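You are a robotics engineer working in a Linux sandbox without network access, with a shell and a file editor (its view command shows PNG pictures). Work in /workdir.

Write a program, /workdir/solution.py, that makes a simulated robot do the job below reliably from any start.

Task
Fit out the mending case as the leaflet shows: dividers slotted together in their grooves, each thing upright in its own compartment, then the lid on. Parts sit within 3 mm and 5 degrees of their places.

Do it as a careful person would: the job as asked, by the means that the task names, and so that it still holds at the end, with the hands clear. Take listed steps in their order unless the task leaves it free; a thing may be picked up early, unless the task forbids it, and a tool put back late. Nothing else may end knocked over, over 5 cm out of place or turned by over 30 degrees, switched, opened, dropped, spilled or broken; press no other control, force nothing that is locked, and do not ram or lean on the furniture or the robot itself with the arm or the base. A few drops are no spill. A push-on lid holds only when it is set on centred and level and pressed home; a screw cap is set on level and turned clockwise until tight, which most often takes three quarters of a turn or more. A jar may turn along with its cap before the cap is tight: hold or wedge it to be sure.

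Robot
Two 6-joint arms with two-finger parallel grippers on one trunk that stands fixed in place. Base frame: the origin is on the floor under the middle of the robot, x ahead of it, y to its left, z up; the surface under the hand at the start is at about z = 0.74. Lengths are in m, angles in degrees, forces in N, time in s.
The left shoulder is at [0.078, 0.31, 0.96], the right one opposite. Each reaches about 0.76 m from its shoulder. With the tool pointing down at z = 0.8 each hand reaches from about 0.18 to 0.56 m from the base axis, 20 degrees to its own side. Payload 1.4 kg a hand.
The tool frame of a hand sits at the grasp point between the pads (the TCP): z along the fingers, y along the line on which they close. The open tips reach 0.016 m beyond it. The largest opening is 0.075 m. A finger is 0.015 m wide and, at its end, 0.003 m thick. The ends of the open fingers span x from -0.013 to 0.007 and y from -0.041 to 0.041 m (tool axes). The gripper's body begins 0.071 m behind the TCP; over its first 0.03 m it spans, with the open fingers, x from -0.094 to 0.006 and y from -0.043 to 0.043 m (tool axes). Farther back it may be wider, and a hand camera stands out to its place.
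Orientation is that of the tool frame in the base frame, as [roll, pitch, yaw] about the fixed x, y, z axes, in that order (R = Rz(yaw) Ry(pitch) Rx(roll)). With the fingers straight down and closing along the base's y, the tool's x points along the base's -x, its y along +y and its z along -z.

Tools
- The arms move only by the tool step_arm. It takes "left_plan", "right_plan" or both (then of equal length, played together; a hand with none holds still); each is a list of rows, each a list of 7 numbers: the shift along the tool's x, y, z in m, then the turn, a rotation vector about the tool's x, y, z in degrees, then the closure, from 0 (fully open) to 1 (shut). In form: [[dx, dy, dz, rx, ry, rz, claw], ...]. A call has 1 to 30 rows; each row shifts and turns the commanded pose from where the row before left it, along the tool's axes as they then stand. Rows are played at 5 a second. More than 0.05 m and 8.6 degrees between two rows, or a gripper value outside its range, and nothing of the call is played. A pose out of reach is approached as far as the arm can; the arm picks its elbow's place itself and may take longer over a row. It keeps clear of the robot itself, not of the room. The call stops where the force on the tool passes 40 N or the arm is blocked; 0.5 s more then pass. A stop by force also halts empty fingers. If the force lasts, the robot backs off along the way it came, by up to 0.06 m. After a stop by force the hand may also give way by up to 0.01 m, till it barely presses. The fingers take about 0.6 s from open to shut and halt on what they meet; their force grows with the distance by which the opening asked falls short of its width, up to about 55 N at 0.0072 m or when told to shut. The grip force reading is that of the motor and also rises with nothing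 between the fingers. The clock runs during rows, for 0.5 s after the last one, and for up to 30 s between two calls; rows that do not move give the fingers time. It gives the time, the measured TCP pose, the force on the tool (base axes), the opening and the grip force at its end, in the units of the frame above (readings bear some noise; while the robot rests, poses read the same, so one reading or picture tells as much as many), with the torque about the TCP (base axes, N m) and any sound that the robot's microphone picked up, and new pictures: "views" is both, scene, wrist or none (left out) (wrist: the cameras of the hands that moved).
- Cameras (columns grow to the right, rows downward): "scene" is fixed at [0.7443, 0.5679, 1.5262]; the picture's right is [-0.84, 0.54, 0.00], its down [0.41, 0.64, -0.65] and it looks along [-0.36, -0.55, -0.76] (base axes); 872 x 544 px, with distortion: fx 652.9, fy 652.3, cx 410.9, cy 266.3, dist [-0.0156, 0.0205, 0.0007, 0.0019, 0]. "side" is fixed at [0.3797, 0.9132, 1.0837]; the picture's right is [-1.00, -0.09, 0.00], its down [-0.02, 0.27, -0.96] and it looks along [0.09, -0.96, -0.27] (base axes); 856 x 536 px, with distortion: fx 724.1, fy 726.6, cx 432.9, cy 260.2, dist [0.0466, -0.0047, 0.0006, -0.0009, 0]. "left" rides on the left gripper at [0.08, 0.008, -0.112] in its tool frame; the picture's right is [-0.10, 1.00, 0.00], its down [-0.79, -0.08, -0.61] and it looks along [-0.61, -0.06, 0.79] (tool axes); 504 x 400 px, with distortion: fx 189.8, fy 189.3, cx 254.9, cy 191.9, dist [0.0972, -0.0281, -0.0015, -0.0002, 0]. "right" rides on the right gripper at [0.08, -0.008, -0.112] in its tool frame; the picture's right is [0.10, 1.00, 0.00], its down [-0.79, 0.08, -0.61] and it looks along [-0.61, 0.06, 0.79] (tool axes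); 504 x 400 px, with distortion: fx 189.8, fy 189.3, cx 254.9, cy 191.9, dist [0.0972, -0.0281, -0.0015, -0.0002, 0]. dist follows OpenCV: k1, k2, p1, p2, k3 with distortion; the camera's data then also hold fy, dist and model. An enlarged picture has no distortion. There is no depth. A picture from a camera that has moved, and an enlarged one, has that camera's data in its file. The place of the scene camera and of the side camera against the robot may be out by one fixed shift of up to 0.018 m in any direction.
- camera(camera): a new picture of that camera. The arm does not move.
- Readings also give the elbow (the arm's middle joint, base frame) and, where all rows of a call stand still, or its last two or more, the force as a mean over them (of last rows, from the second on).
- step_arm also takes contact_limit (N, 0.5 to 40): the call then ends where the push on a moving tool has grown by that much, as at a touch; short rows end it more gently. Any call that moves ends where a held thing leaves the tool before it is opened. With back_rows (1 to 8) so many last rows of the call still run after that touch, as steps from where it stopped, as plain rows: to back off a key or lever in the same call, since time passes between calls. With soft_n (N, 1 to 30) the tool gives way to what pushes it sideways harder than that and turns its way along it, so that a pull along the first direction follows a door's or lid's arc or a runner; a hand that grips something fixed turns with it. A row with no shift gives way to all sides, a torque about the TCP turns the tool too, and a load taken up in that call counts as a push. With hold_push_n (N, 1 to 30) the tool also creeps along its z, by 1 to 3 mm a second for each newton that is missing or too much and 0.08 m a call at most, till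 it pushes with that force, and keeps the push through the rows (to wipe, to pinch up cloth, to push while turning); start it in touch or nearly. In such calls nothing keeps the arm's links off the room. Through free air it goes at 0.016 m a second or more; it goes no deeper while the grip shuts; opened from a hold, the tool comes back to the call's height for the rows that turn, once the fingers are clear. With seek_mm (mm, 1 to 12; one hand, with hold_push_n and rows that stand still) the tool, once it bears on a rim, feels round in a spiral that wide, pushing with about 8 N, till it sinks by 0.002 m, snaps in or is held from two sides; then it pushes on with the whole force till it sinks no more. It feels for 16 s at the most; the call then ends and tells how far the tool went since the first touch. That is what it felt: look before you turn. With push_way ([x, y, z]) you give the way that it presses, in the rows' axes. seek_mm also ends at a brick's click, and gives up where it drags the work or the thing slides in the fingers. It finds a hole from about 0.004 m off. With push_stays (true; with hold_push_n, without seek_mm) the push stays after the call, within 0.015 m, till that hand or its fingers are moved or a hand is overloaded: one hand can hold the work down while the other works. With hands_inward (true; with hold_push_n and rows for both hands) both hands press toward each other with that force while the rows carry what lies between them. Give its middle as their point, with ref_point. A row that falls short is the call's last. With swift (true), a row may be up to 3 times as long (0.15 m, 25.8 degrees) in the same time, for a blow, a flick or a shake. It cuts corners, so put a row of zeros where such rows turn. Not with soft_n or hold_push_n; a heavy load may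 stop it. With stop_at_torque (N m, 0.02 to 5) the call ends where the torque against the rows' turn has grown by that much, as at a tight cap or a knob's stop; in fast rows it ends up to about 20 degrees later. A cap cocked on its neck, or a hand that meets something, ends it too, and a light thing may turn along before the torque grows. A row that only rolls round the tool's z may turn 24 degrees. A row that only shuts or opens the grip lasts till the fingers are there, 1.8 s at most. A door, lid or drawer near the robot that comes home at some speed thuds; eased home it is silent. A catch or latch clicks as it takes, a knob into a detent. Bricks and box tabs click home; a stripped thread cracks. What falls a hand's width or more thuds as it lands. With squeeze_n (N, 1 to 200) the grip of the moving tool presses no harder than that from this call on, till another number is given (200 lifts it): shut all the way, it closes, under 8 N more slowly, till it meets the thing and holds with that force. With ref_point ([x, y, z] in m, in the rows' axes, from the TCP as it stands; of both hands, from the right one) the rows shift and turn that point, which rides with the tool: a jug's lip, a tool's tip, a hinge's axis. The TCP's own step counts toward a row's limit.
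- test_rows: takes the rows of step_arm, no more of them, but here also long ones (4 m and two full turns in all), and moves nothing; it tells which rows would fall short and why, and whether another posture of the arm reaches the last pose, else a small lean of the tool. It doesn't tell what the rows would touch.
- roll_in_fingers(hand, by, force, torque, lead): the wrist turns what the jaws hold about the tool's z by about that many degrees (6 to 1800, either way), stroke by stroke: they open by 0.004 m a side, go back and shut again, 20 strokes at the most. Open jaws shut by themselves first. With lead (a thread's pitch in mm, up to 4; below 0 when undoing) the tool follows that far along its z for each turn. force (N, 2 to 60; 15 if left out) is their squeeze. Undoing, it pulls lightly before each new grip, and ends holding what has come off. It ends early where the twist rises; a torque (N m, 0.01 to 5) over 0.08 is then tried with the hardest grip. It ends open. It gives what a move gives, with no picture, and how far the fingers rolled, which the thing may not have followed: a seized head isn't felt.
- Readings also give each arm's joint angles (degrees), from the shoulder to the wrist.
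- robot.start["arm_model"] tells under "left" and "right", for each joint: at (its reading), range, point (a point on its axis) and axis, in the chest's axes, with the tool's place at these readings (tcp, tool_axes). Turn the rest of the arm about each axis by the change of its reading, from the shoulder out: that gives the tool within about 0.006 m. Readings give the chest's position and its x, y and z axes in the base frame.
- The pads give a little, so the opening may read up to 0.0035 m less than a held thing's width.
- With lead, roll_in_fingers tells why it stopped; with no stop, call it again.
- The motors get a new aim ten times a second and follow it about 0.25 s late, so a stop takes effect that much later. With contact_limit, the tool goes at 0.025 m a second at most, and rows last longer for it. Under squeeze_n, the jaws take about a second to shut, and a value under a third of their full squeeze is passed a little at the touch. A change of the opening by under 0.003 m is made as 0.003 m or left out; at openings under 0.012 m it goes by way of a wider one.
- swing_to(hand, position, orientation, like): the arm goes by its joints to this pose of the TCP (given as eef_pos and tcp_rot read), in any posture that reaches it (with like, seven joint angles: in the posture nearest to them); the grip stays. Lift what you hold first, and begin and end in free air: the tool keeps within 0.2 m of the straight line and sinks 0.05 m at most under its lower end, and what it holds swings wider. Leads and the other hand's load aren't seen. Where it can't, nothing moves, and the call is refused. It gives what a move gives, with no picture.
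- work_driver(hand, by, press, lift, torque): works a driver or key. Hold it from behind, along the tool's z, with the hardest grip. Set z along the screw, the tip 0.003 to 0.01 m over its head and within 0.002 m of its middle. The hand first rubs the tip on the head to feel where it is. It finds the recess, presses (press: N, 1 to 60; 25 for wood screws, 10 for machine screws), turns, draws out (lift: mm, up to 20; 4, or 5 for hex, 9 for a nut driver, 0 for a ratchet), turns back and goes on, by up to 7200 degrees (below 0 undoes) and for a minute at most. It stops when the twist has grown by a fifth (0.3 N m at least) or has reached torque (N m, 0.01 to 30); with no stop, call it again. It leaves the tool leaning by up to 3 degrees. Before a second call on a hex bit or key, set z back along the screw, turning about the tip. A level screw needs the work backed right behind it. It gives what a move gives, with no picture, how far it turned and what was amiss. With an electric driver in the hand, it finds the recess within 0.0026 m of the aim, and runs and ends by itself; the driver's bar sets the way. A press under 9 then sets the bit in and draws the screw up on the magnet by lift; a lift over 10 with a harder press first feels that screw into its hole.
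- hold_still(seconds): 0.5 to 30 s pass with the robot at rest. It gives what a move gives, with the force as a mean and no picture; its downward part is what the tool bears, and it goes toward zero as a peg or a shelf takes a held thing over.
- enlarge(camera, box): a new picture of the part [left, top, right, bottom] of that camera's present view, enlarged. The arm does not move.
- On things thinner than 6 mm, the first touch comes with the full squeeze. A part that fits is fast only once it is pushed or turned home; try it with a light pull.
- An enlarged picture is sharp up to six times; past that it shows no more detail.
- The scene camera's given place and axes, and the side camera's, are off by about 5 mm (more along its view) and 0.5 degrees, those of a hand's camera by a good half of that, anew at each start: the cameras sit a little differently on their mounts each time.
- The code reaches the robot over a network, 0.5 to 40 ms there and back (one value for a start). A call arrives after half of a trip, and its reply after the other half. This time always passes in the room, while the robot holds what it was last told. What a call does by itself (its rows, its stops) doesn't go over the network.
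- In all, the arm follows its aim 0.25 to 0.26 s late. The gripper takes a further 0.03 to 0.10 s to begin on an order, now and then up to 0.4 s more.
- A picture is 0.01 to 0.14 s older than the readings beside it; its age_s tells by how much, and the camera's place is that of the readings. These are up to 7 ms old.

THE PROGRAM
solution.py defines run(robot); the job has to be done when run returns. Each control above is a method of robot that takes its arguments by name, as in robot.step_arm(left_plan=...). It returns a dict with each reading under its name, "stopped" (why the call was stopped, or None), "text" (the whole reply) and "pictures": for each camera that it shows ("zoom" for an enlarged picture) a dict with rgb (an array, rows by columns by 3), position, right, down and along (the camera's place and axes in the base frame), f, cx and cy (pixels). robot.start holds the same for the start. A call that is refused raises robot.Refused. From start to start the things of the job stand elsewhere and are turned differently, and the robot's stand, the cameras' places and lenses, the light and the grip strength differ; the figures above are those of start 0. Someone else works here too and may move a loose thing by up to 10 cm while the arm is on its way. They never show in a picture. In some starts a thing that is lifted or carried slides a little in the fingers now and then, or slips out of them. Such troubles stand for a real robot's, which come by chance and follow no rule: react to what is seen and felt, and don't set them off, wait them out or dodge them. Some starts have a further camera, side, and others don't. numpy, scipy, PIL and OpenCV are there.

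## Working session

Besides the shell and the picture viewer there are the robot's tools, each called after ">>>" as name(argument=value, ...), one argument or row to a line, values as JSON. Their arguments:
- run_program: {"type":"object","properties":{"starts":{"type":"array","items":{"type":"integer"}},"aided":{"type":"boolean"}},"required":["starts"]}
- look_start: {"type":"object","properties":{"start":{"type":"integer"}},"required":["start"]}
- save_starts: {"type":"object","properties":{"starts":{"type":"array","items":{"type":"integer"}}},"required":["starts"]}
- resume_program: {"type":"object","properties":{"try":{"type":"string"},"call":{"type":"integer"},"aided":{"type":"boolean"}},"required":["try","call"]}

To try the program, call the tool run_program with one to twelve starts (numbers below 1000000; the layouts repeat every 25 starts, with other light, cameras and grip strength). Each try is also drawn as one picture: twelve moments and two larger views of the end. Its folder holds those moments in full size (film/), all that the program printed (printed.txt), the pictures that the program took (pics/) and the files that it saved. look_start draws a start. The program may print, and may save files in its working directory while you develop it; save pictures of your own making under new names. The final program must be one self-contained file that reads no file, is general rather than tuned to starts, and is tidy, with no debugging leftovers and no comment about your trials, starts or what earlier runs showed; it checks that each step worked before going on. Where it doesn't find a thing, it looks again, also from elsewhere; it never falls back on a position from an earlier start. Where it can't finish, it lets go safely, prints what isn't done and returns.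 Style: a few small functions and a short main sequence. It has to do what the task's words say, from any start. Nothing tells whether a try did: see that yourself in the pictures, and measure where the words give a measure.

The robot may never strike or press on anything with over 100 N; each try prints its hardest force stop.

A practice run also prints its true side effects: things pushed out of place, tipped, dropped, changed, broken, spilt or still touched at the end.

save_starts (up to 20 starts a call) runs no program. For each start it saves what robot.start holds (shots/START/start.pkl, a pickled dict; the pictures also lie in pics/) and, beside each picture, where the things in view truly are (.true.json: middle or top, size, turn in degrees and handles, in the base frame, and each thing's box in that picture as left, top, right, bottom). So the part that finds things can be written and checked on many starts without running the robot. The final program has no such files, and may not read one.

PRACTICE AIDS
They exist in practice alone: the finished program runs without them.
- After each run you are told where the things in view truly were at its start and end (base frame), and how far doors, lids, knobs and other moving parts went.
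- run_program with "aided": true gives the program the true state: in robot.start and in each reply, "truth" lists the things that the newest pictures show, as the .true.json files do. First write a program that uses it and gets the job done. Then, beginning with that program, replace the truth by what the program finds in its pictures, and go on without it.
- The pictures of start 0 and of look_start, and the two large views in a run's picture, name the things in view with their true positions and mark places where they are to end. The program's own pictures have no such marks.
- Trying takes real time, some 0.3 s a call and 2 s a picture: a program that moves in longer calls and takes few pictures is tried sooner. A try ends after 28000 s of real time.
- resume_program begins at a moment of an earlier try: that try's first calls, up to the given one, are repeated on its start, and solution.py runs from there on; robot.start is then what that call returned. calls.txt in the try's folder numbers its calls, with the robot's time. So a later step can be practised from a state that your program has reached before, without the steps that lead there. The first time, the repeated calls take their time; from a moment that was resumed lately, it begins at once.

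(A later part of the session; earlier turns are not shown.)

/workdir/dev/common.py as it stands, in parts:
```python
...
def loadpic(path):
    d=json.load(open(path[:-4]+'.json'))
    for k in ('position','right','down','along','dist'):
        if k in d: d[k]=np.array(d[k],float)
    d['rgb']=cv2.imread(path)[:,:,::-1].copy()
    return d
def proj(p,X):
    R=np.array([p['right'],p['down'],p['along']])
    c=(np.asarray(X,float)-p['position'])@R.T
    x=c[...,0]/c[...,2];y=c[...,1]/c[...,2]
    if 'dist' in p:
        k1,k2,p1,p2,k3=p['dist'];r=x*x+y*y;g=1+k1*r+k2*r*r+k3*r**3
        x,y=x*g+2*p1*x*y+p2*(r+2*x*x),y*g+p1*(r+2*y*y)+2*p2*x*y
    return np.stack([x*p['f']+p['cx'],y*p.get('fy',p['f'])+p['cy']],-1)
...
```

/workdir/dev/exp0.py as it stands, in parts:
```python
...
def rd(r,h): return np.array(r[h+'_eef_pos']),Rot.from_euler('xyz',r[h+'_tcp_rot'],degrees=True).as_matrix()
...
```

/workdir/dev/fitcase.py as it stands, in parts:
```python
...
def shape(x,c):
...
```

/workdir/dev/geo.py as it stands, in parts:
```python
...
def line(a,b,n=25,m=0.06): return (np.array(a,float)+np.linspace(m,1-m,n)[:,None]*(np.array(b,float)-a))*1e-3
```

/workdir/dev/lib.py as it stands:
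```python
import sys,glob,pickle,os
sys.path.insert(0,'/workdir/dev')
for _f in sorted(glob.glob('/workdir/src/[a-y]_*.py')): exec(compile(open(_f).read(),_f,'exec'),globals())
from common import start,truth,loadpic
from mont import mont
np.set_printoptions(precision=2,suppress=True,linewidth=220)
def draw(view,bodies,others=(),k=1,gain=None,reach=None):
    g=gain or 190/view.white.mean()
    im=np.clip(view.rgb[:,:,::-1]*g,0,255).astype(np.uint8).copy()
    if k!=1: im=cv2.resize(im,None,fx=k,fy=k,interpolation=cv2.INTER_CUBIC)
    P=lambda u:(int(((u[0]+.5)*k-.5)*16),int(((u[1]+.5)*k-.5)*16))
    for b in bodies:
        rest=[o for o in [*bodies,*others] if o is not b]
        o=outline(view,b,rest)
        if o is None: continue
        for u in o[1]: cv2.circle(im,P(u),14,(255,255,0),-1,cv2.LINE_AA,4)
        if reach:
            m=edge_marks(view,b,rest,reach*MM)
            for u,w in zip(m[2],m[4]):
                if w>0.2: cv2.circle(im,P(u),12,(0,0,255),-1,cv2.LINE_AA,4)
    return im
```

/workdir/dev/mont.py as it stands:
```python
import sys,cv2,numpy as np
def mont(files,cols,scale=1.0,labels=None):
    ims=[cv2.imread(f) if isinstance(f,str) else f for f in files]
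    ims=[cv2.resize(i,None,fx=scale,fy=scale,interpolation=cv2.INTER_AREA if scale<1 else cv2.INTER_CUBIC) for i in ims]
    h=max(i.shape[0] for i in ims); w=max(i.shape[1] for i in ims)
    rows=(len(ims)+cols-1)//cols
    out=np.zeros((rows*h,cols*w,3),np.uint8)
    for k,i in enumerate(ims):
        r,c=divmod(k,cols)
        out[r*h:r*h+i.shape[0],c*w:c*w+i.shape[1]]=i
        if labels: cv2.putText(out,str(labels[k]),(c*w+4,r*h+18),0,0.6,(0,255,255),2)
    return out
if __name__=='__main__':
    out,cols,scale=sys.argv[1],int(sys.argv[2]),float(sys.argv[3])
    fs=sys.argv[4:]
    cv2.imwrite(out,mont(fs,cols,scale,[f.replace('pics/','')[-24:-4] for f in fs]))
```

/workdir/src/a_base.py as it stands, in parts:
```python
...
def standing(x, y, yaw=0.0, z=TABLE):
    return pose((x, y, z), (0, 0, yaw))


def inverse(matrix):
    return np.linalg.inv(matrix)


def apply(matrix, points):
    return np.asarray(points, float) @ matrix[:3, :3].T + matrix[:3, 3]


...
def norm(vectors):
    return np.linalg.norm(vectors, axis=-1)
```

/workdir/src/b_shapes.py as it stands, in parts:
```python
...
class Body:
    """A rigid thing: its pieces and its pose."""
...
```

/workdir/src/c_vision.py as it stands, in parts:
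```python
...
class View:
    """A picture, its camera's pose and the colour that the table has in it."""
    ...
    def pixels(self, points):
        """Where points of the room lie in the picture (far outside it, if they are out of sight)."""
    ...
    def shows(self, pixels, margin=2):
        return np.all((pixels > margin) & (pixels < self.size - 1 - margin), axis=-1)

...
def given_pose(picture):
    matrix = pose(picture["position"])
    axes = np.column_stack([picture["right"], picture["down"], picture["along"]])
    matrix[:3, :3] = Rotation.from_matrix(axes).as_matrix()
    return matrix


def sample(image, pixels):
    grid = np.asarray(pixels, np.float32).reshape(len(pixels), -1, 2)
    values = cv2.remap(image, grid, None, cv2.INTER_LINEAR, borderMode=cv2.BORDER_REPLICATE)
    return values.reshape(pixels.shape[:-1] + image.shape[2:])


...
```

View /workdir/view/m.png

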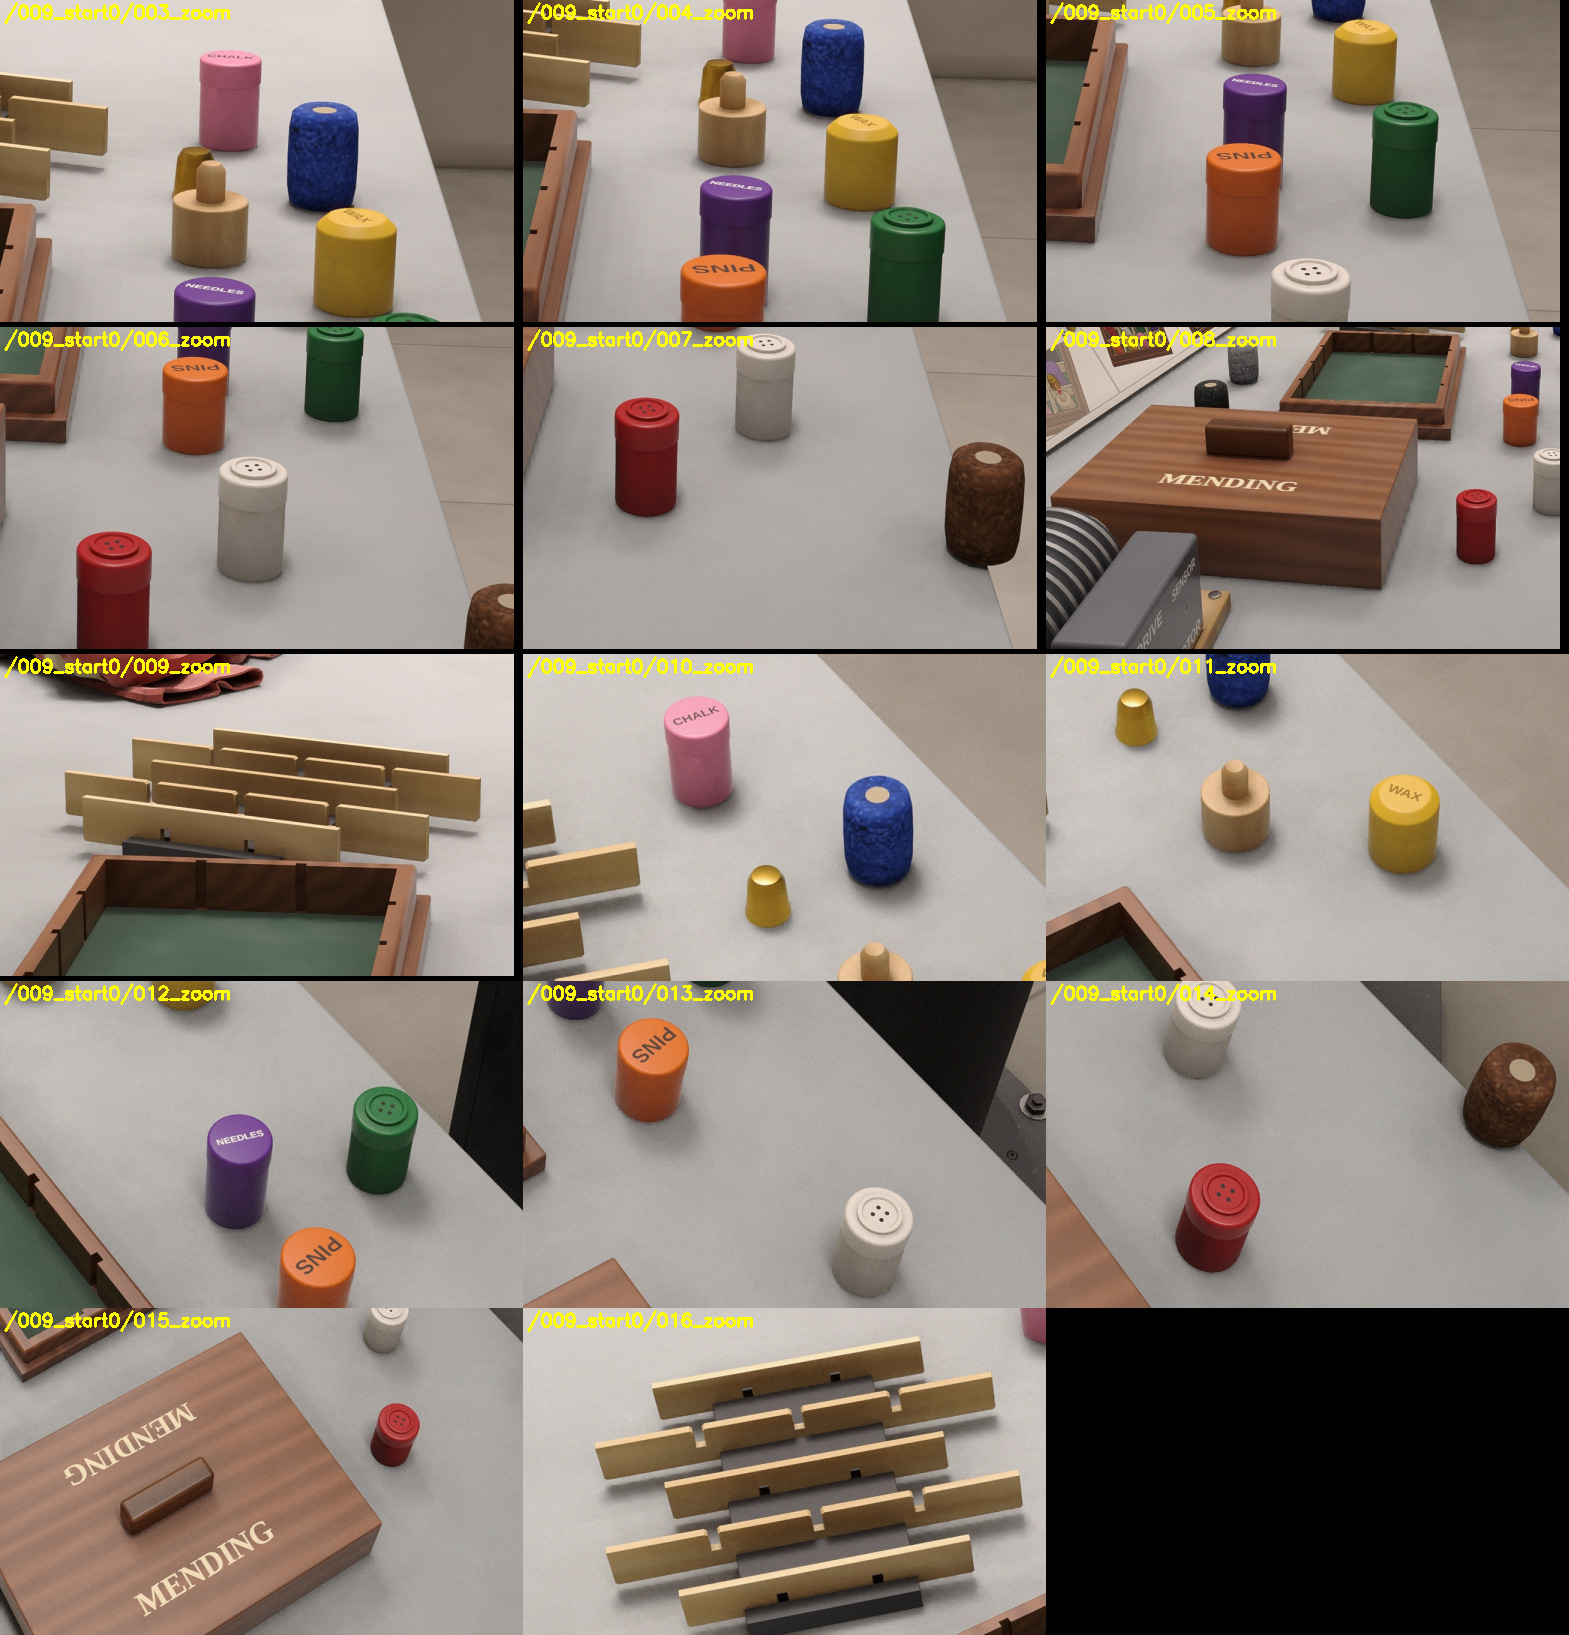

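```bash
cd /workdir && python3 dev/mont.py view/m.png 3 0.62 $(ls runs/009_start0/pics/*zoom.png | tail -9)
```

```text
(no output)
```

View /workdir/view/m.png

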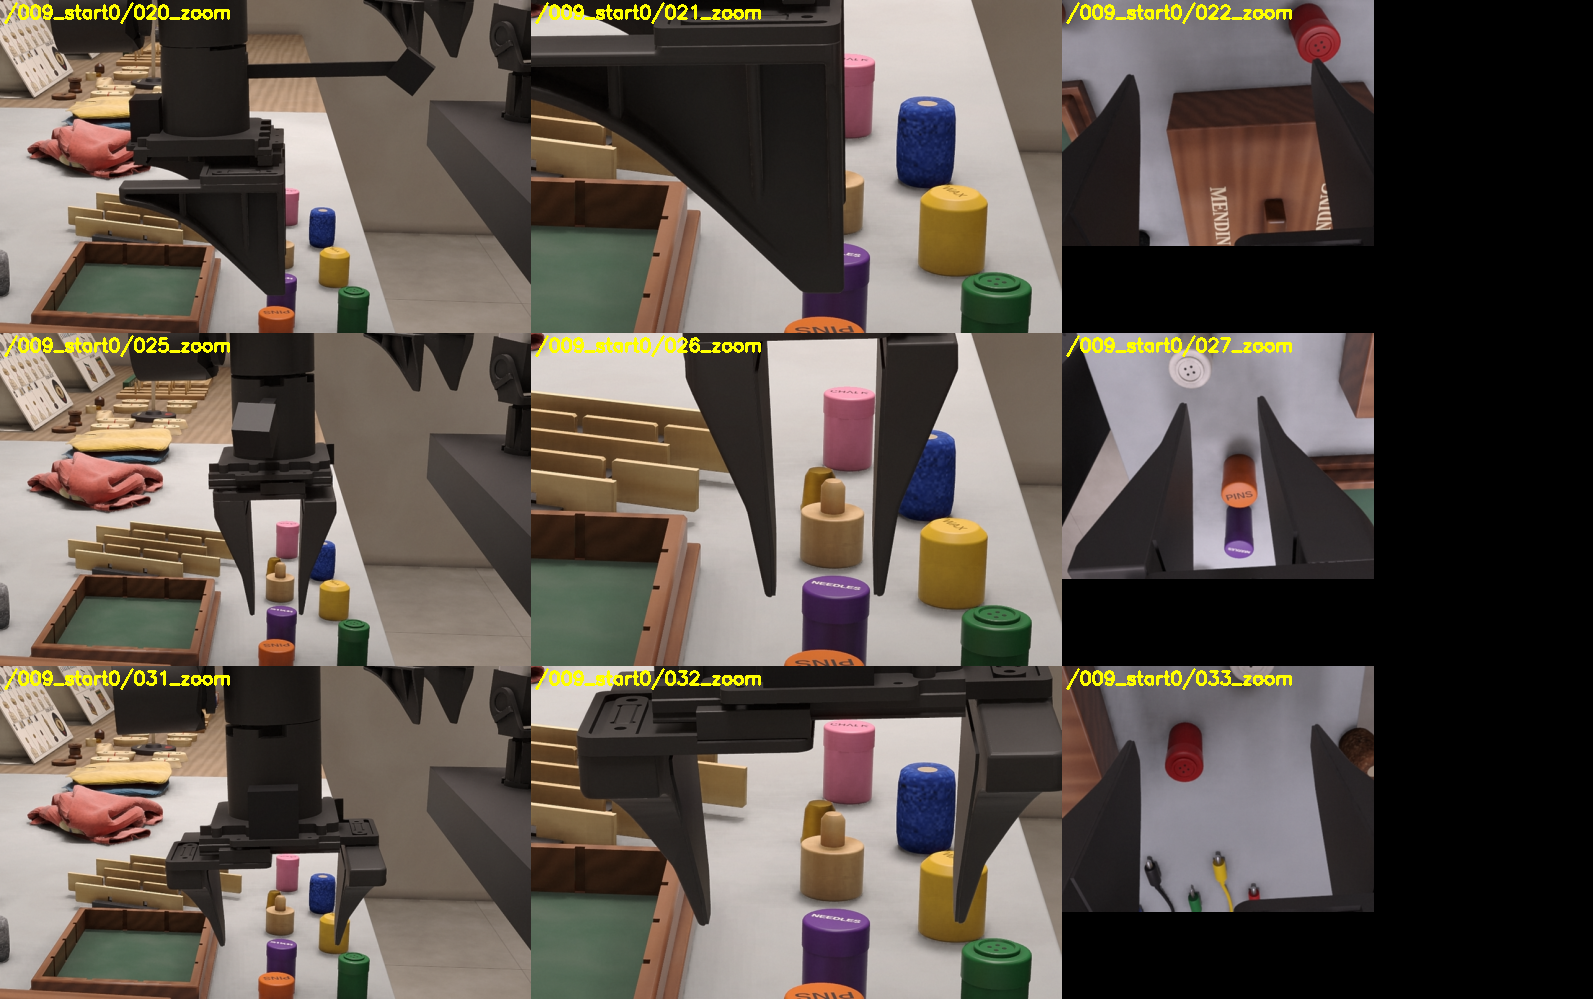

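```bash
cd /workdir && cat > dev/rect.py <<'EOF'
from common import *
def rect(p,origin,u,v,ur,vr,k=6,gain=1.0,grid=10):
    """picture resampled on plane origin+u*a+v*b (mm); a to the right, b up"""
    a=np.arange(ur[0],ur[1],1/k);b=np.arange(vr[1],vr[0],-1/k)
    A,B=np.meshgrid(a,b)
    X=np.array(origin)+1e-3*(A[...,None]*np.array(u)+B[...,None]*np.array(v))
    uv=proj(p,X).astype(np.float32)
    im=cv2.remap(p['rgb'],uv[...,0],uv[...,1],cv2.INTER_CUBIC)[:,:,::-1].astype(float)
    im=(255*np.clip(im/255,0,1)**(1/gain)).astype(np.uint8).copy()
    ov=im.copy()
    for g in range(int(np.ceil(ur[0]/grid))*grid,ur[1],grid):
        x=int((g-ur[0])*k);cv2.line(ov,(x,0),(x,im.shape[0]),(255,255,0),1)
    for g in range(int(np.ceil(vr[0]/grid))*grid,vr[1],grid):
        y=int((vr[1]-g)*k);cv2.line(ov,(0,y),(im.shape[1],y),(255,255,0),1)
    im=cv2.addWeighted(im,.6,ov,.4,0)
    for g in range(int(np.ceil(ur[0]/grid))*grid,ur[1],grid*(1 if k*grid>35 else 2)):
        cv2.putText(im,str(g),(int((g-ur[0])*k)+1,10),0,.35,(0,0,255))
    for g in range(int(np.ceil(vr[0]/grid))*grid,vr[1],grid):
        cv2.putText(im,str(g),(0,int((vr[1]-g)*k)-1),0,.35,(0,0,255))
    return im
EOF
cat > /tmp/a.py <<'EOF'
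import sys; sys.path.insert(0,'/workdir/dev')
from rect import *
from exp0 import rd
L=pickle.load(open('runs/009_start0/log.pkl','rb'))
ims=[]
z=[i for i,l in enumerate(L) if l[0]=='step_arm']
for n,(i,off,ua) in enumerate(((z[0],(0,0.040,0),0),(z[1],(0,0,0),1))):
    p,R=rd(L[i][2],'left'); print(p,L[i][2]['left_gripper_width'])
    pic=L[i+2][2]['pictures']['zoom']
    ims.append(rect(pic,p+R@np.array(off),R[:,ua],-R[:,2],(-70,25) if n==0 else (-48,47),(-30,70),k=7,gain=1.8))
cv2.imwrite('view/m.png',np.hstack(ims))
EOF
python3 /tmp/a.py
```

```text
[0.38 0.3  0.87] 0.075
[0.38 0.3  0.87] 0.0294
```

View /workdir/view/m.png

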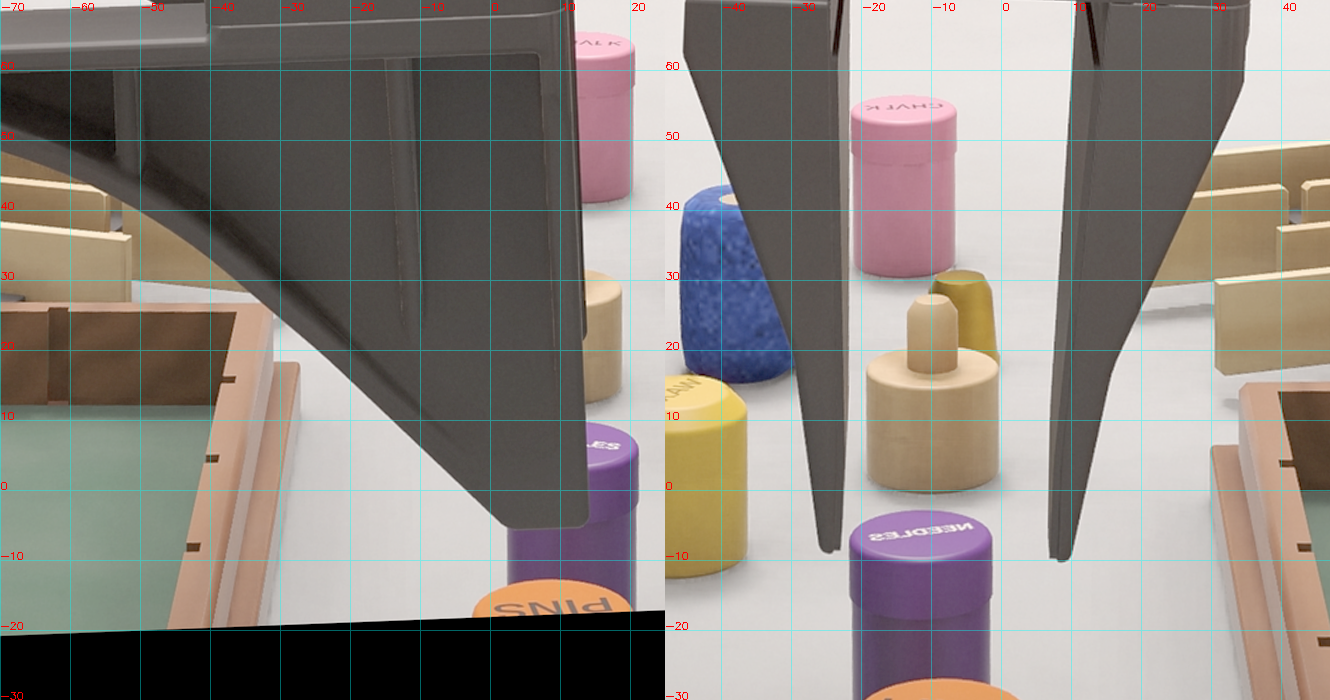

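```bash
cd /workdir && cat > /tmp/a.py <<'EOF'
import sys; sys.path.insert(0,'/workdir/dev')
from rect import *
def ray(p,uv):
    d=np.array(p['along'])+np.array(p['right'])*(uv[0]-p['cx'])/p['f']+np.array(p['down'])*(uv[1]-p['cy'])/p['f'];return d/np.linalg.norm(d)
def on(p,uv,z):
    d=ray(p,uv);return p['position']+d*(z-p['position'][2])/d[2]
P=lambda n,s=0:loadpic(f'runs/009_start{s}/pics/{n:03d}_zoom.png')
a=P(10);b=P(11)
blue=on(a,((877-523)/.6,(795-654)/.6),0.74+0.042);print(blue)
off=np.array([0.323,-0.127,0.782])-blue
chalk=on(a,((697-523)/.6,(716-654)/.6),0.78)+off;thim=on(a,((767-523)/.6,(874-654)/.6),0.76)+off;stand=on(b,((1235-1046)/.6,(765-654)/.6),0.778)+off
print(chalk,thim,stand)
items=[(3,chalk),(3,stand),(3,thim),(3,[0.323,-0.127]),(4,[0.317,-0.004]),(5,[0.31,0.13]),(5,[0.377,0.172]),(4,[0.372,0.112])]
ims=[]
for n,X in items:
    p=P(n);o=np.array([X[0],X[1],0.74]);d=o-p['position'];u=np.cross(d,[0,0,1]);u/=np.linalg.norm(u)
    ims.append(rect(p,o,u,[0,0,1],(-26,22),(-8,58),k=8,grid=5))
cv2.imwrite('view/m.png',np.vstack([np.hstack(ims[:4]),np.hstack(ims[4:])]))
EOF
python3 /tmp/a.py
```

```text
[ 0.31400809 -0.12117587  0.782     ]
[ 0.36005705 -0.21319087  0.78      ] [ 0.37483313 -0.13142816  0.76      ] [ 0.36928758 -0.05581007  0.778     ]
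```

View /workdir/view/m.png

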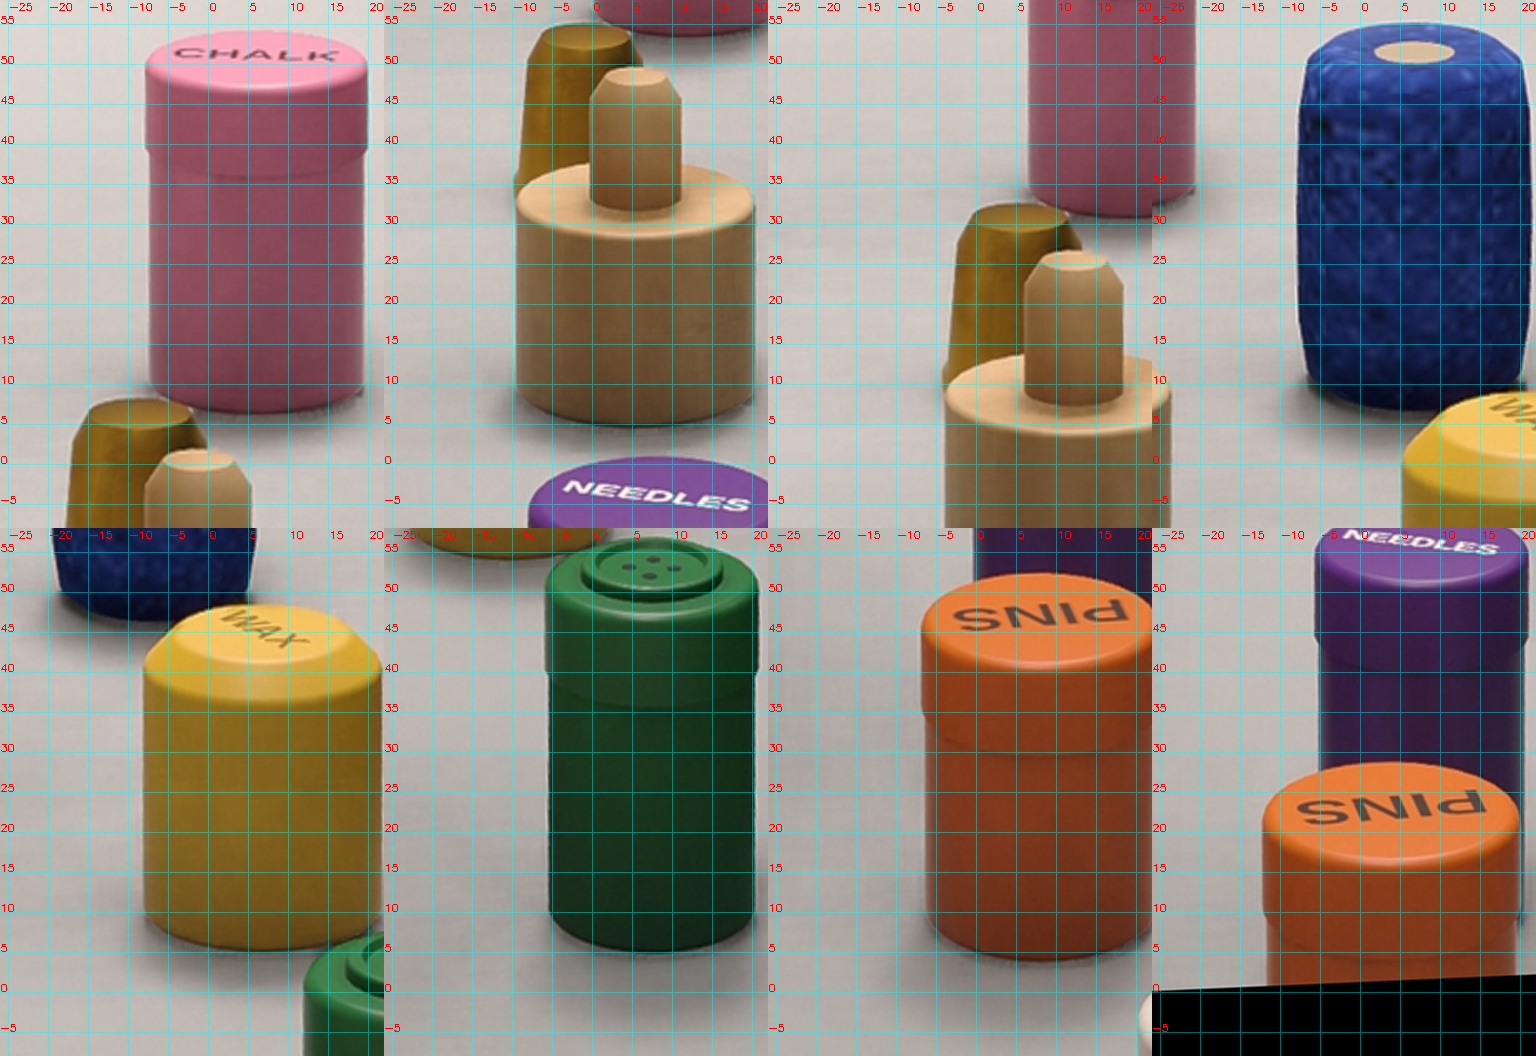

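```bash
cd /workdir && cat dev/col1.py && cat dev/geo.py | head -60 && python3 - <<'EOF'
import pickle
L=pickle.load(open('runs/009_start0/log.pkl','rb'))
r=L[-1][2]; print({k:v for k,v in r.items() if k not in('pictures','truth','text')}); print({k:v for k,v in r['pictures']['zoom'].items() if k!='rgb'})
r=L[-4][2]; print({k:v for k,v in r.items() if k not in('pictures','truth')})
print({k:v for k,v in L[0][2]['pictures']['left'].items() if k!='rgb'})
EOF
```

```text
from lib import *
from collections import defaultdict
D=defaultdict(list)
def white0(v):
    g=np.mgrid[0.3:0.7:0.01,-0.3:0.4:0.01].reshape(2,-1).T
    px=v.pixels(np.c_[g,np.full(len(g),TABLE)]);c=v.colours(px[v.shows(px)][:,None])[:,0]
    b=c.mean(1);sat=(c.max(1)-c.min(1))/(b+1)
    return np.median(c[(sat<0.25)&(b>np.percentile(b,45))],0)
for s in range(40):
    st=start(s);t=[t for t in truth(s) if t['name']=='mending case'][0]
    v=View(st['pictures']['scene']);v.white=white0(v)
    case=Body('case',CASE,standing(*t['centre'][:2],t['yaw']*DEG))
    b,f=fit([v],case,[],[12,12,12,.5,.5,1],reaches=(25,12,6,3))
    print(s,v.white,'%.2f'%f,(b.at-case.at)[:3,3]*1000)
    if f<0.8: continue
    lo,hi=[g(v.pixels(apply(b.at,np.concatenate([x.corners for x in CASE]))),0) for g in(np.min,np.max)]
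    px=np.random.default_rng(0).uniform(lo-10,hi+10,(1500,2))
    H=cast(v,px+np.array([[0,0],[1.5,0],[-1.5,0],[0,1.5],[0,-1.5]])[:,None],[b]).reshape(5,-1)
    Pn=np.array([[x.paint if x else 'table' for x in r] for r in H]);ok=(Pn==Pn[0]).all(0)
    c=v.colours(px[:,None])[:,0]/v.white
    for p in set(Pn[0]): D[p].append(c[ok&(Pn[0]==p)])
for p in D:
    c=np.concatenate(D[p]);b=c.mean(1)
    for q in(2,10,30,50,70,90,98):
        m=np.abs(b-np.percentile(b,q))<0.015
        print(p,q,np.median(c[m],0),1.48*np.median(np.abs(c[m]-np.median(c[m],0)),0).round(3))
# development only: fit shape parameters to sharp pictures with plain gradient edges
import sys; sys.path.insert(0,'/workdir/dev')
from common import *; from kin import *
from scipy.optimize import least_squares
from scipy.ndimage import map_coordinates,gaussian_filter
def crop(path,box,k,out):
    im=cv2.imread(path)[box[1]:box[3],box[0]:box[2]]
    im=cv2.resize(im,None,fx=k,fy=k,interpolation=cv2.INTER_CUBIC)
    cv2.imwrite(out,im)
def fitshape(views,shape,x0,free=None,rng=(6,3,2),draw=None,dof6=True):
    """views: list of (pic,R,p,names). shape(x,campos_local)-> dict name -> Nx3 polyline samples"""
    x=np.array(x0,float);free=list(range(len(x))) if free is None else free
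    poses=[(v[1].copy(),np.array(v[2],float)) for v in views]
    for r in rng:
        obs=[]
        for (pic,_,_,names),(R,p) in zip(views,poses):
            g=gaussian_filter(np.sqrt(pic['rgb'].astype(float)+5),(0.7,0.7,0));o={}
            S=shape(x,R.T@(pic['position']-p))
            for n in names:
                uv=proj(pic,S[n]@R.T+p);t=np.gradient(uv,axis=0);t/=np.linalg.norm(t,axis=1)[:,None];nn=t[:,::-1]*[1,-1]
                s=np.arange(-r-1,r+1.01,0.25)
                pr=0
                for a in(-2,-1,0,1,2):
                    q=uv[:,None]+nn[:,None]*s[None,:,None]+t[:,None]*a
                    pr=pr+np.stack([map_coordinates(g[...,c],[q[...,1],q[...,0]],order=1) for c in range(3)],-1)
                d=np.linalg.norm(pr[:,8:]-pr[:,:-8],axis=2);k=d.argmax(1);off=s[4:-4][k]
                H,W=g.shape[:2];ok=(uv[:,0]>5)&(uv[:,0]<W-5)&(uv[:,1]>5)&(uv[:,1]<H-5)&(k>0)&(k<d.shape[1]-1)
                o[n]=(uv+nn*off[:,None],nn,ok)
            obs.append(o)
        def unpack(z):
            xx=x.copy();xx[free]+=z[:len(free)];z=z[len(free):].reshape(-1,6)
            return xx,[(rv(d[:3]*0.01)@R,p+d[3:]*1e-3) for d,(R,p) in zip(z,poses)]
        def res(z,per=False):
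            xx,ps=unpack(z);out=[]
            for (pic,_,_,names),(R,p),o in zip(views,ps,obs):
                S=shape(xx,R.T@(pic['position']-p))
                for n in names:
                    m,nn,ok=o[n];e=((proj(pic,S[n]@R.T+p)-m)*nn).sum(1)[ok];out.append(e)
                    if per and len(e): print(' ',n,len(e),'%.2f/%.2f'%(np.median(e),np.median(np.abs(e))),end='')
                if per: print()
            zz=z[len(free):].reshape(-1,6)
            return np.concatenate(out+[z[:len(free)]*0.02,(zz*([1,1,.05,.05,.05,.05] if dof6 else [5,5,.1,.2,.2,.2])).ravel()])
        z=least_squares(res,np.zeros(len(free)+6*len(views)),loss='cauchy',f_scale=max(0.5,r/6)).x
        if r==rng[-1]: res(z,True)
        x,poses=unpack(z)
    if draw:
        ims=[]
        for (pic,_,_,names),(R,p) in zip(views,poses):
            im=pic['rgb'][:,:,::-1].copy();S=shape(x,R.T@(pic['position']-p))
            for n in names:
                for u in proj(pic,S[n]@R.T+p): cv2.circle(im,(int(u[0]*16),int(u[1]*16)),12,(255,255,0),-1,cv2.LINE_AA,4)
            ims.append(im)
        from mont import mont
        cv2.imwrite(draw,mont(ims,2))
    return x,poses
def pnp(pic,X,uv,R,p):
    f=lambda z:np.r_[(proj(pic,np.array(X)@(rv(z[:3])@R).T+p+z[3:])-uv).ravel(),z[:2]*200]
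    z=least_squares(f,np.zeros(6)).x
    return rv(z[:3])@R,p+z[3:]
def line(a,b,n=25,m=0.06): return (np.array(a,float)+np.linspace(m,1-m,n)[:,None]*(np.array(b,float)-a))*1e-3
{'stopped': None, '3.02 times; it has an f, cx and cy of its own': ''}
{'position': array([0.3718, 0.2194, 0.9805]), 'right': array([-0.9952,  0.0971,  0.0058]), 'down': array([0.0803, 0.7879, 0.6106]), 'along': array([ 0.0547,  0.6082, -0.7919]), 'f': 572.7, 'cx': 251.5, 'cy': 173.6, 'age_s': 0.028}
{'stopped': None, 'text': "t: 12.8\nleft_eef_pos: [0.3791, 0.2994, 0.8692]\nleft_tcp_rot: [179.6, 0.0, -90.0]\nleft_ft_force: [0.0, 0.2, -0.6]\nleft_mean force: [-0.33, -0.08, -0.58]\nleft_wrist_torque: [-0.01, -0.03, -0.01]\nleft_gripper_width: 0.0747\nleft_grasp_force: 0.0\nleft_joint angles: [-7.7, 16.2, 0.0, 111.8, 52.3, 90.0, 82.3]\nleft_elbow: [0.153, 0.3131, 1.213]\nright_eef_pos: [0.1493, -0.4805, 0.9294]\nright_tcp_rot: [-179.7, -0.1, 128.3]\nright_ft_force: [0.2, -0.8, 0.5]\nright_mean force: [0.7, -0.89, 0.17]\nright_wrist_torque: [-0.02, 0.0, 0.03]\nright_gripper_width: 0.075\nright_grasp_force: 0.1\nright_joint angles: [-61.3, -4.7, 0.0, 120.7, 64.0, 90.3, -9.7]\nright_elbow: [0.0591, -0.2979, 1.223]\nleft joints allow a turn about the tool's z of: [210.0, -30.0]\nchest position: [-0.0, -0.0001, 0.9601]\nchest axes: [[1.0, 0.0, 0.0], [0.0, 1.0, 0.0], [0.0, 0.0, 1.0]]", 't': 12.8, 'left_eef_pos': [0.3791, 0.2994, 0.8692], 'left_tcp_rot': [179.6, 0.0, -90.0], 'left_ft_force': [0.0, 0.2, -0.6], 'left_mean force': [-0.33, -0.08, -0.58], 'left_wrist_torque': [-0.01, -0.03, -0.01], 'left_gripper_width': 0.0747, 'left_grasp_force': 0.0, 'left_joint angles': [-7.7, 16.2, 0.0, 111.8, 52.3, 90.0, 82.3], 'left_elbow': [0.153, 0.3131, 1.213], 'right_eef_pos': [0.1493, -0.4805, 0.9294], 'right_tcp_rot':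 [-179.7, -0.1, 128.3], 'right_ft_force': [0.2, -0.8, 0.5], 'right_mean force': [0.7, -0.89, 0.17], 'right_wrist_torque': [-0.02, 0.0, 0.03], 'right_gripper_width': 0.075, 'right_grasp_force': 0.1, 'right_joint angles': [-61.3, -4.7, 0.0, 120.7, 64.0, 90.3, -9.7], 'right_elbow': [0.0591, -0.2979, 1.223], "left joints allow a turn about the tool's z of": [210.0, -30.0], 'chest position': [-0.0, -0.0001, 0.9601], 'chest axes': [[1.0, 0.0, 0.0], [0.0, 1.0, 0.0], [0.0, 0.0, 1.0]]}
{'position': array([0.1947, 0.4505, 1.0691]), 'right': array([0.0972, 0.9952, 0.0056]), 'down': array([ 0.7922, -0.0809,  0.6049]), 'along': array([ 0.6024, -0.0544, -0.7964]), 'f': 189.8, 'cx': 254.9, 'cy': 191.9, 'fy': 189.3, 'dist': array([ 0.0972, -0.0281, -0.0015, -0.0002,  0.    ]), 'model': 'radial', 'age_s': 0.047}
```

```bash
cd /workdir && cat > /tmp/a.py <<'EOF'
from lib import *
from rect import rect
P=lambda n,s=0:loadpic(f'runs/009_start{s}/pics/{n:03d}_zoom.png')
def white0(v):
    g=np.mgrid[0.3:0.7:0.01,-0.3:0.4:0.01].reshape(2,-1).T
    px=v.pixels(np.c_[g,np.full(len(g),TABLE)]);c=sample(v.rgb,px[v.shows(px)][:,None])[:,0]
    b=c.mean(1);sat=(c.max(1)-c.min(1))/(b+1)
    return np.median(c[(sat<0.25)&(b>np.percentile(b,45))],0)
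st=pickle.load(open('runs/009_start0/log.pkl','rb'))[0][2]
case=Body('case',CASE,standing(0.512,0.07,-91*DEG))
corr={}
for c in('side','scene'):
    v=View(st['pictures'][c]);v.white=white0(v)
    b,f=fit([v],case,[],[12,12,12,.5,.5,.5],reaches=(25,12,6,3,2));corr[c]=case.at@inverse(b.at);print(f,corr[c][:3,3])
def V(n,c):
    p=P(n);return View(p,corr[c]@given_pose(p))
a,b=V(8,'side'),V(15,'scene')
A=lambda x,y:((x-1046)/.6,(y-327)/.6);B=lambda x,y:(x/.6,(y-1308)/.6)
def model(z):
    X,Y,H,hx,hy,hh=z[3:]
    a_=[(X,-Y,H),(-X,-Y,H),(-X,Y,H),(X,Y,H),(-X,Y,0),(hx,hy,H+hh),(-hx,hy,H+hh),(hx,hy,H),(-hx,hy,H),(hx,-hy,H+hh)]
    b_=[(-X,-Y,H),(-X,Y,H),(hx,-hy,H+hh),(-hx,-hy,H+hh),(-hx,hy,H+hh),(hx,hy,H+hh)]
    T=standing(*z[:3])
    return np.r_[a.pixels(apply(T,np.array(a_)*MM)),b.pixels(apply(T,np.array(b_)*MM))]
obs=np.array([A(1149,405),A(1417,421),A(1381,521),A(1052,497),A(1381,587),A(1207,428),A(1292,432),A(1207,454),A(1292,459),A(1210,419),B(241,1333),B(381,1523),B(121,1509),B(203,1457),B(213,1471),B(131,1523)])
r=least_squares(lambda z:(model(z)-obs).ravel(),[0.57,0.33,0,108,78,50,30,8,20],x_scale=[.001,.001,.01,1,1,1,1,1,1]);print(r.x,r.fun)
T=standing(*r.x[:3]);H=r.x[5]
def pic(n,c):
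    p=P(n);M=corr[c]@given_pose(p);p.update(position=M[:3,3],right=M[:3,0],down=M[:3,1],along=M[:3,2]);return p
R=standing(0.518,-0.166,162*DEG)
i1=rect(pic(8,'side'),apply(T,[0,0.008,0]),-T[:3,0],[0,0,1],(-45,45),(35,85),k=8,grid=5,gain=1.5)
i2=rect(pic(15,'scene'),apply(T,[0,0,(H+r.x[8])*MM]),-T[:3,0],-T[:3,1],(-45,45),(-25,25),k=8,grid=5,gain=1.5)
i3=rect(pic(16,'scene'),apply(R,[0,0,0.012]),R[:3,0],R[:3,1],(-90,90),(-110,90),k=4,grid=10,gain=1.5)
i4=rect(pic(16,'scene'),apply(R,[0,-0.072,0.0]),R[:3,0],[0,0,1],(-90,90),(-25,50),k=4,grid=10,gain=1.5)
i5=rect(pic(9,'side'),apply(R,[0,-0.072,0.0]),R[:3,0],[0,0,1],(-90,90),(-5,45),k=4,grid=10,gain=1.5)
l=np.vstack([i1,i2,i4]);rr=np.vstack([i3,i5,np.zeros((100,720,3),np.uint8)])
cv2.imwrite('view/m.png',np.hstack([l,rr]))
EOF
cd /workdir && PYTHONPATH=dev python3 /tmp/a.py
```

```text
Traceback (most recent call last):
  File "/tmp/a.py", line 1, in <module>
    from lib import *
  File "/workdir/dev/lib.py", line 3, in <module>
    for _f in sorted(glob.glob('/workdir/src/[a-y]_*.py')): exec(compile(open(_f).read(),_f,'exec'),globals())
                                                            ~~~~^^^^^^^^^^^^^^^^^^^^^^^^^^^^^^^^^^^^^^^^^^^^^^
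  File "/workdir/src/a_base.py", line 4, in <module>
    import cv2
ModuleNotFoundError: No module named 'cv2'
```

View /workdir/view/m.png

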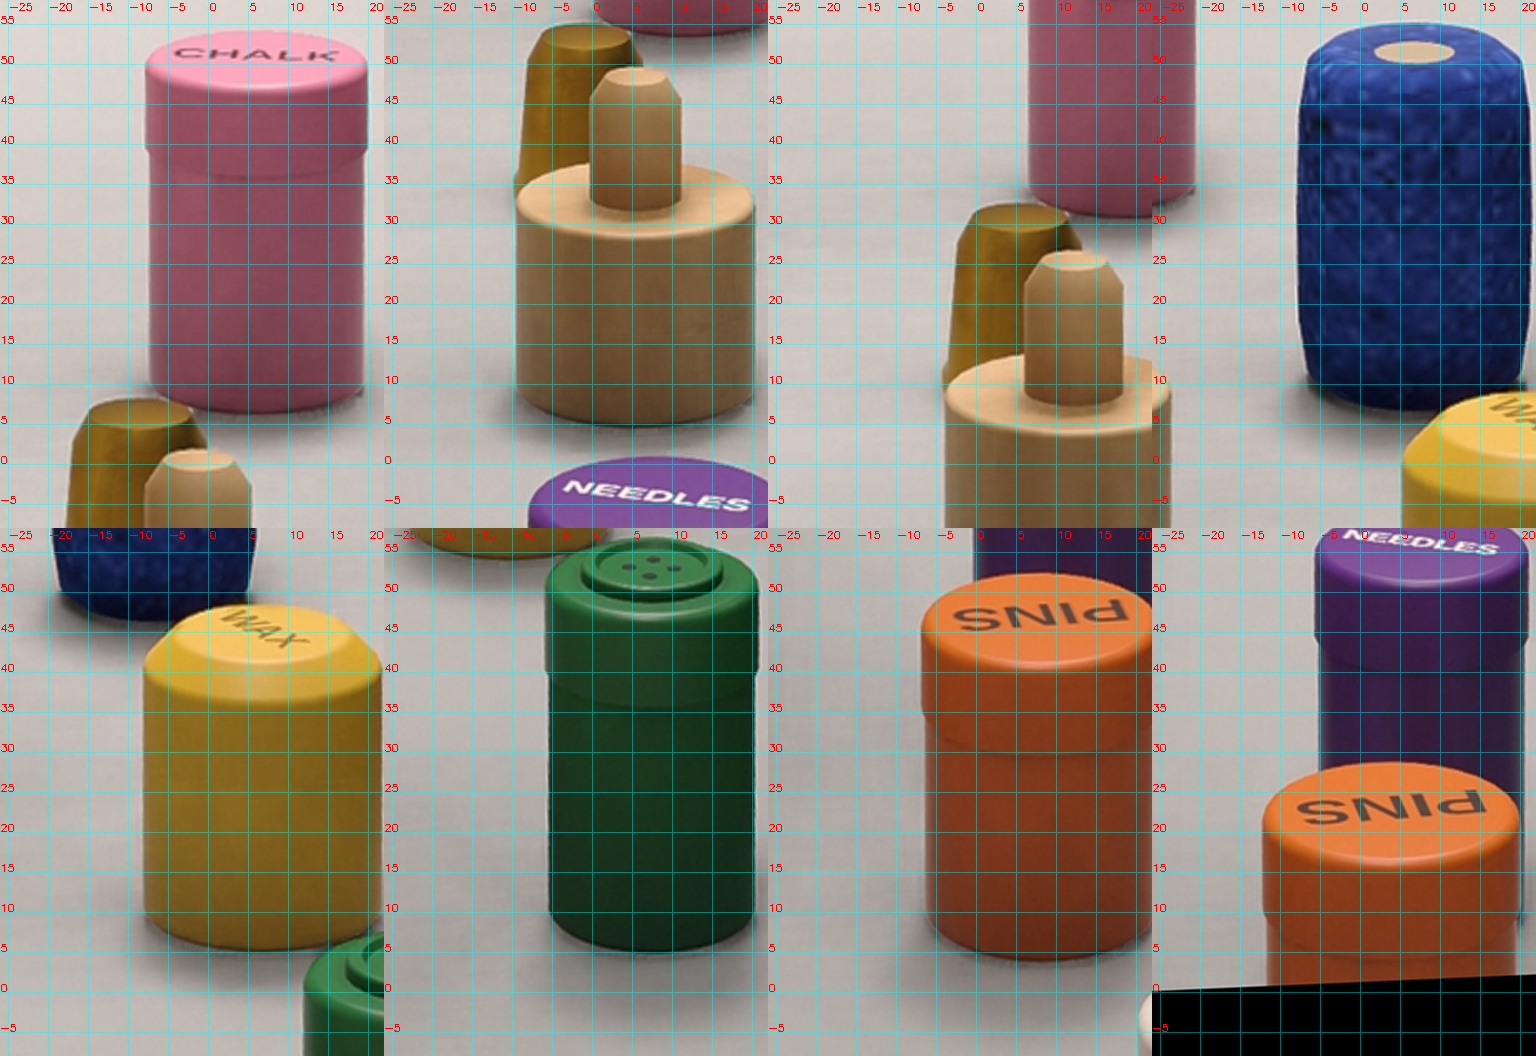

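```bash
cd /workdir && cat > /workdir/dev/py <<'EOF'
#!/bin/bash
cd /workdir; PYTHONPATH=/workdir/dev:$PYTHONPATH exec python3 "$@"
EOF
chmod +x dev/py; dev/py /tmp/a.py
```

```text
0.815068493150685 [ 0.    0.01 -0.01]
0.9626865671641791 [ 0.01 -0.01 -0.01]
[  0.57   0.32  -0.05 107.47  76.87  48.47  30.34   5.02  21.9 ] [ 2.79  1.2  -1.18 -1.02 -0.33 -2.71  0.59 -0.43  1.08  2.41 -3.17 -1.62 -4.5  -0.18  0.01  2.74 -2.56  3.    0.23  3.89 -0.66 -1.48  1.61 -2.91 -0.64 -2.9   3.68  1.98  1.97  0.88 -3.05 -2.73]
```

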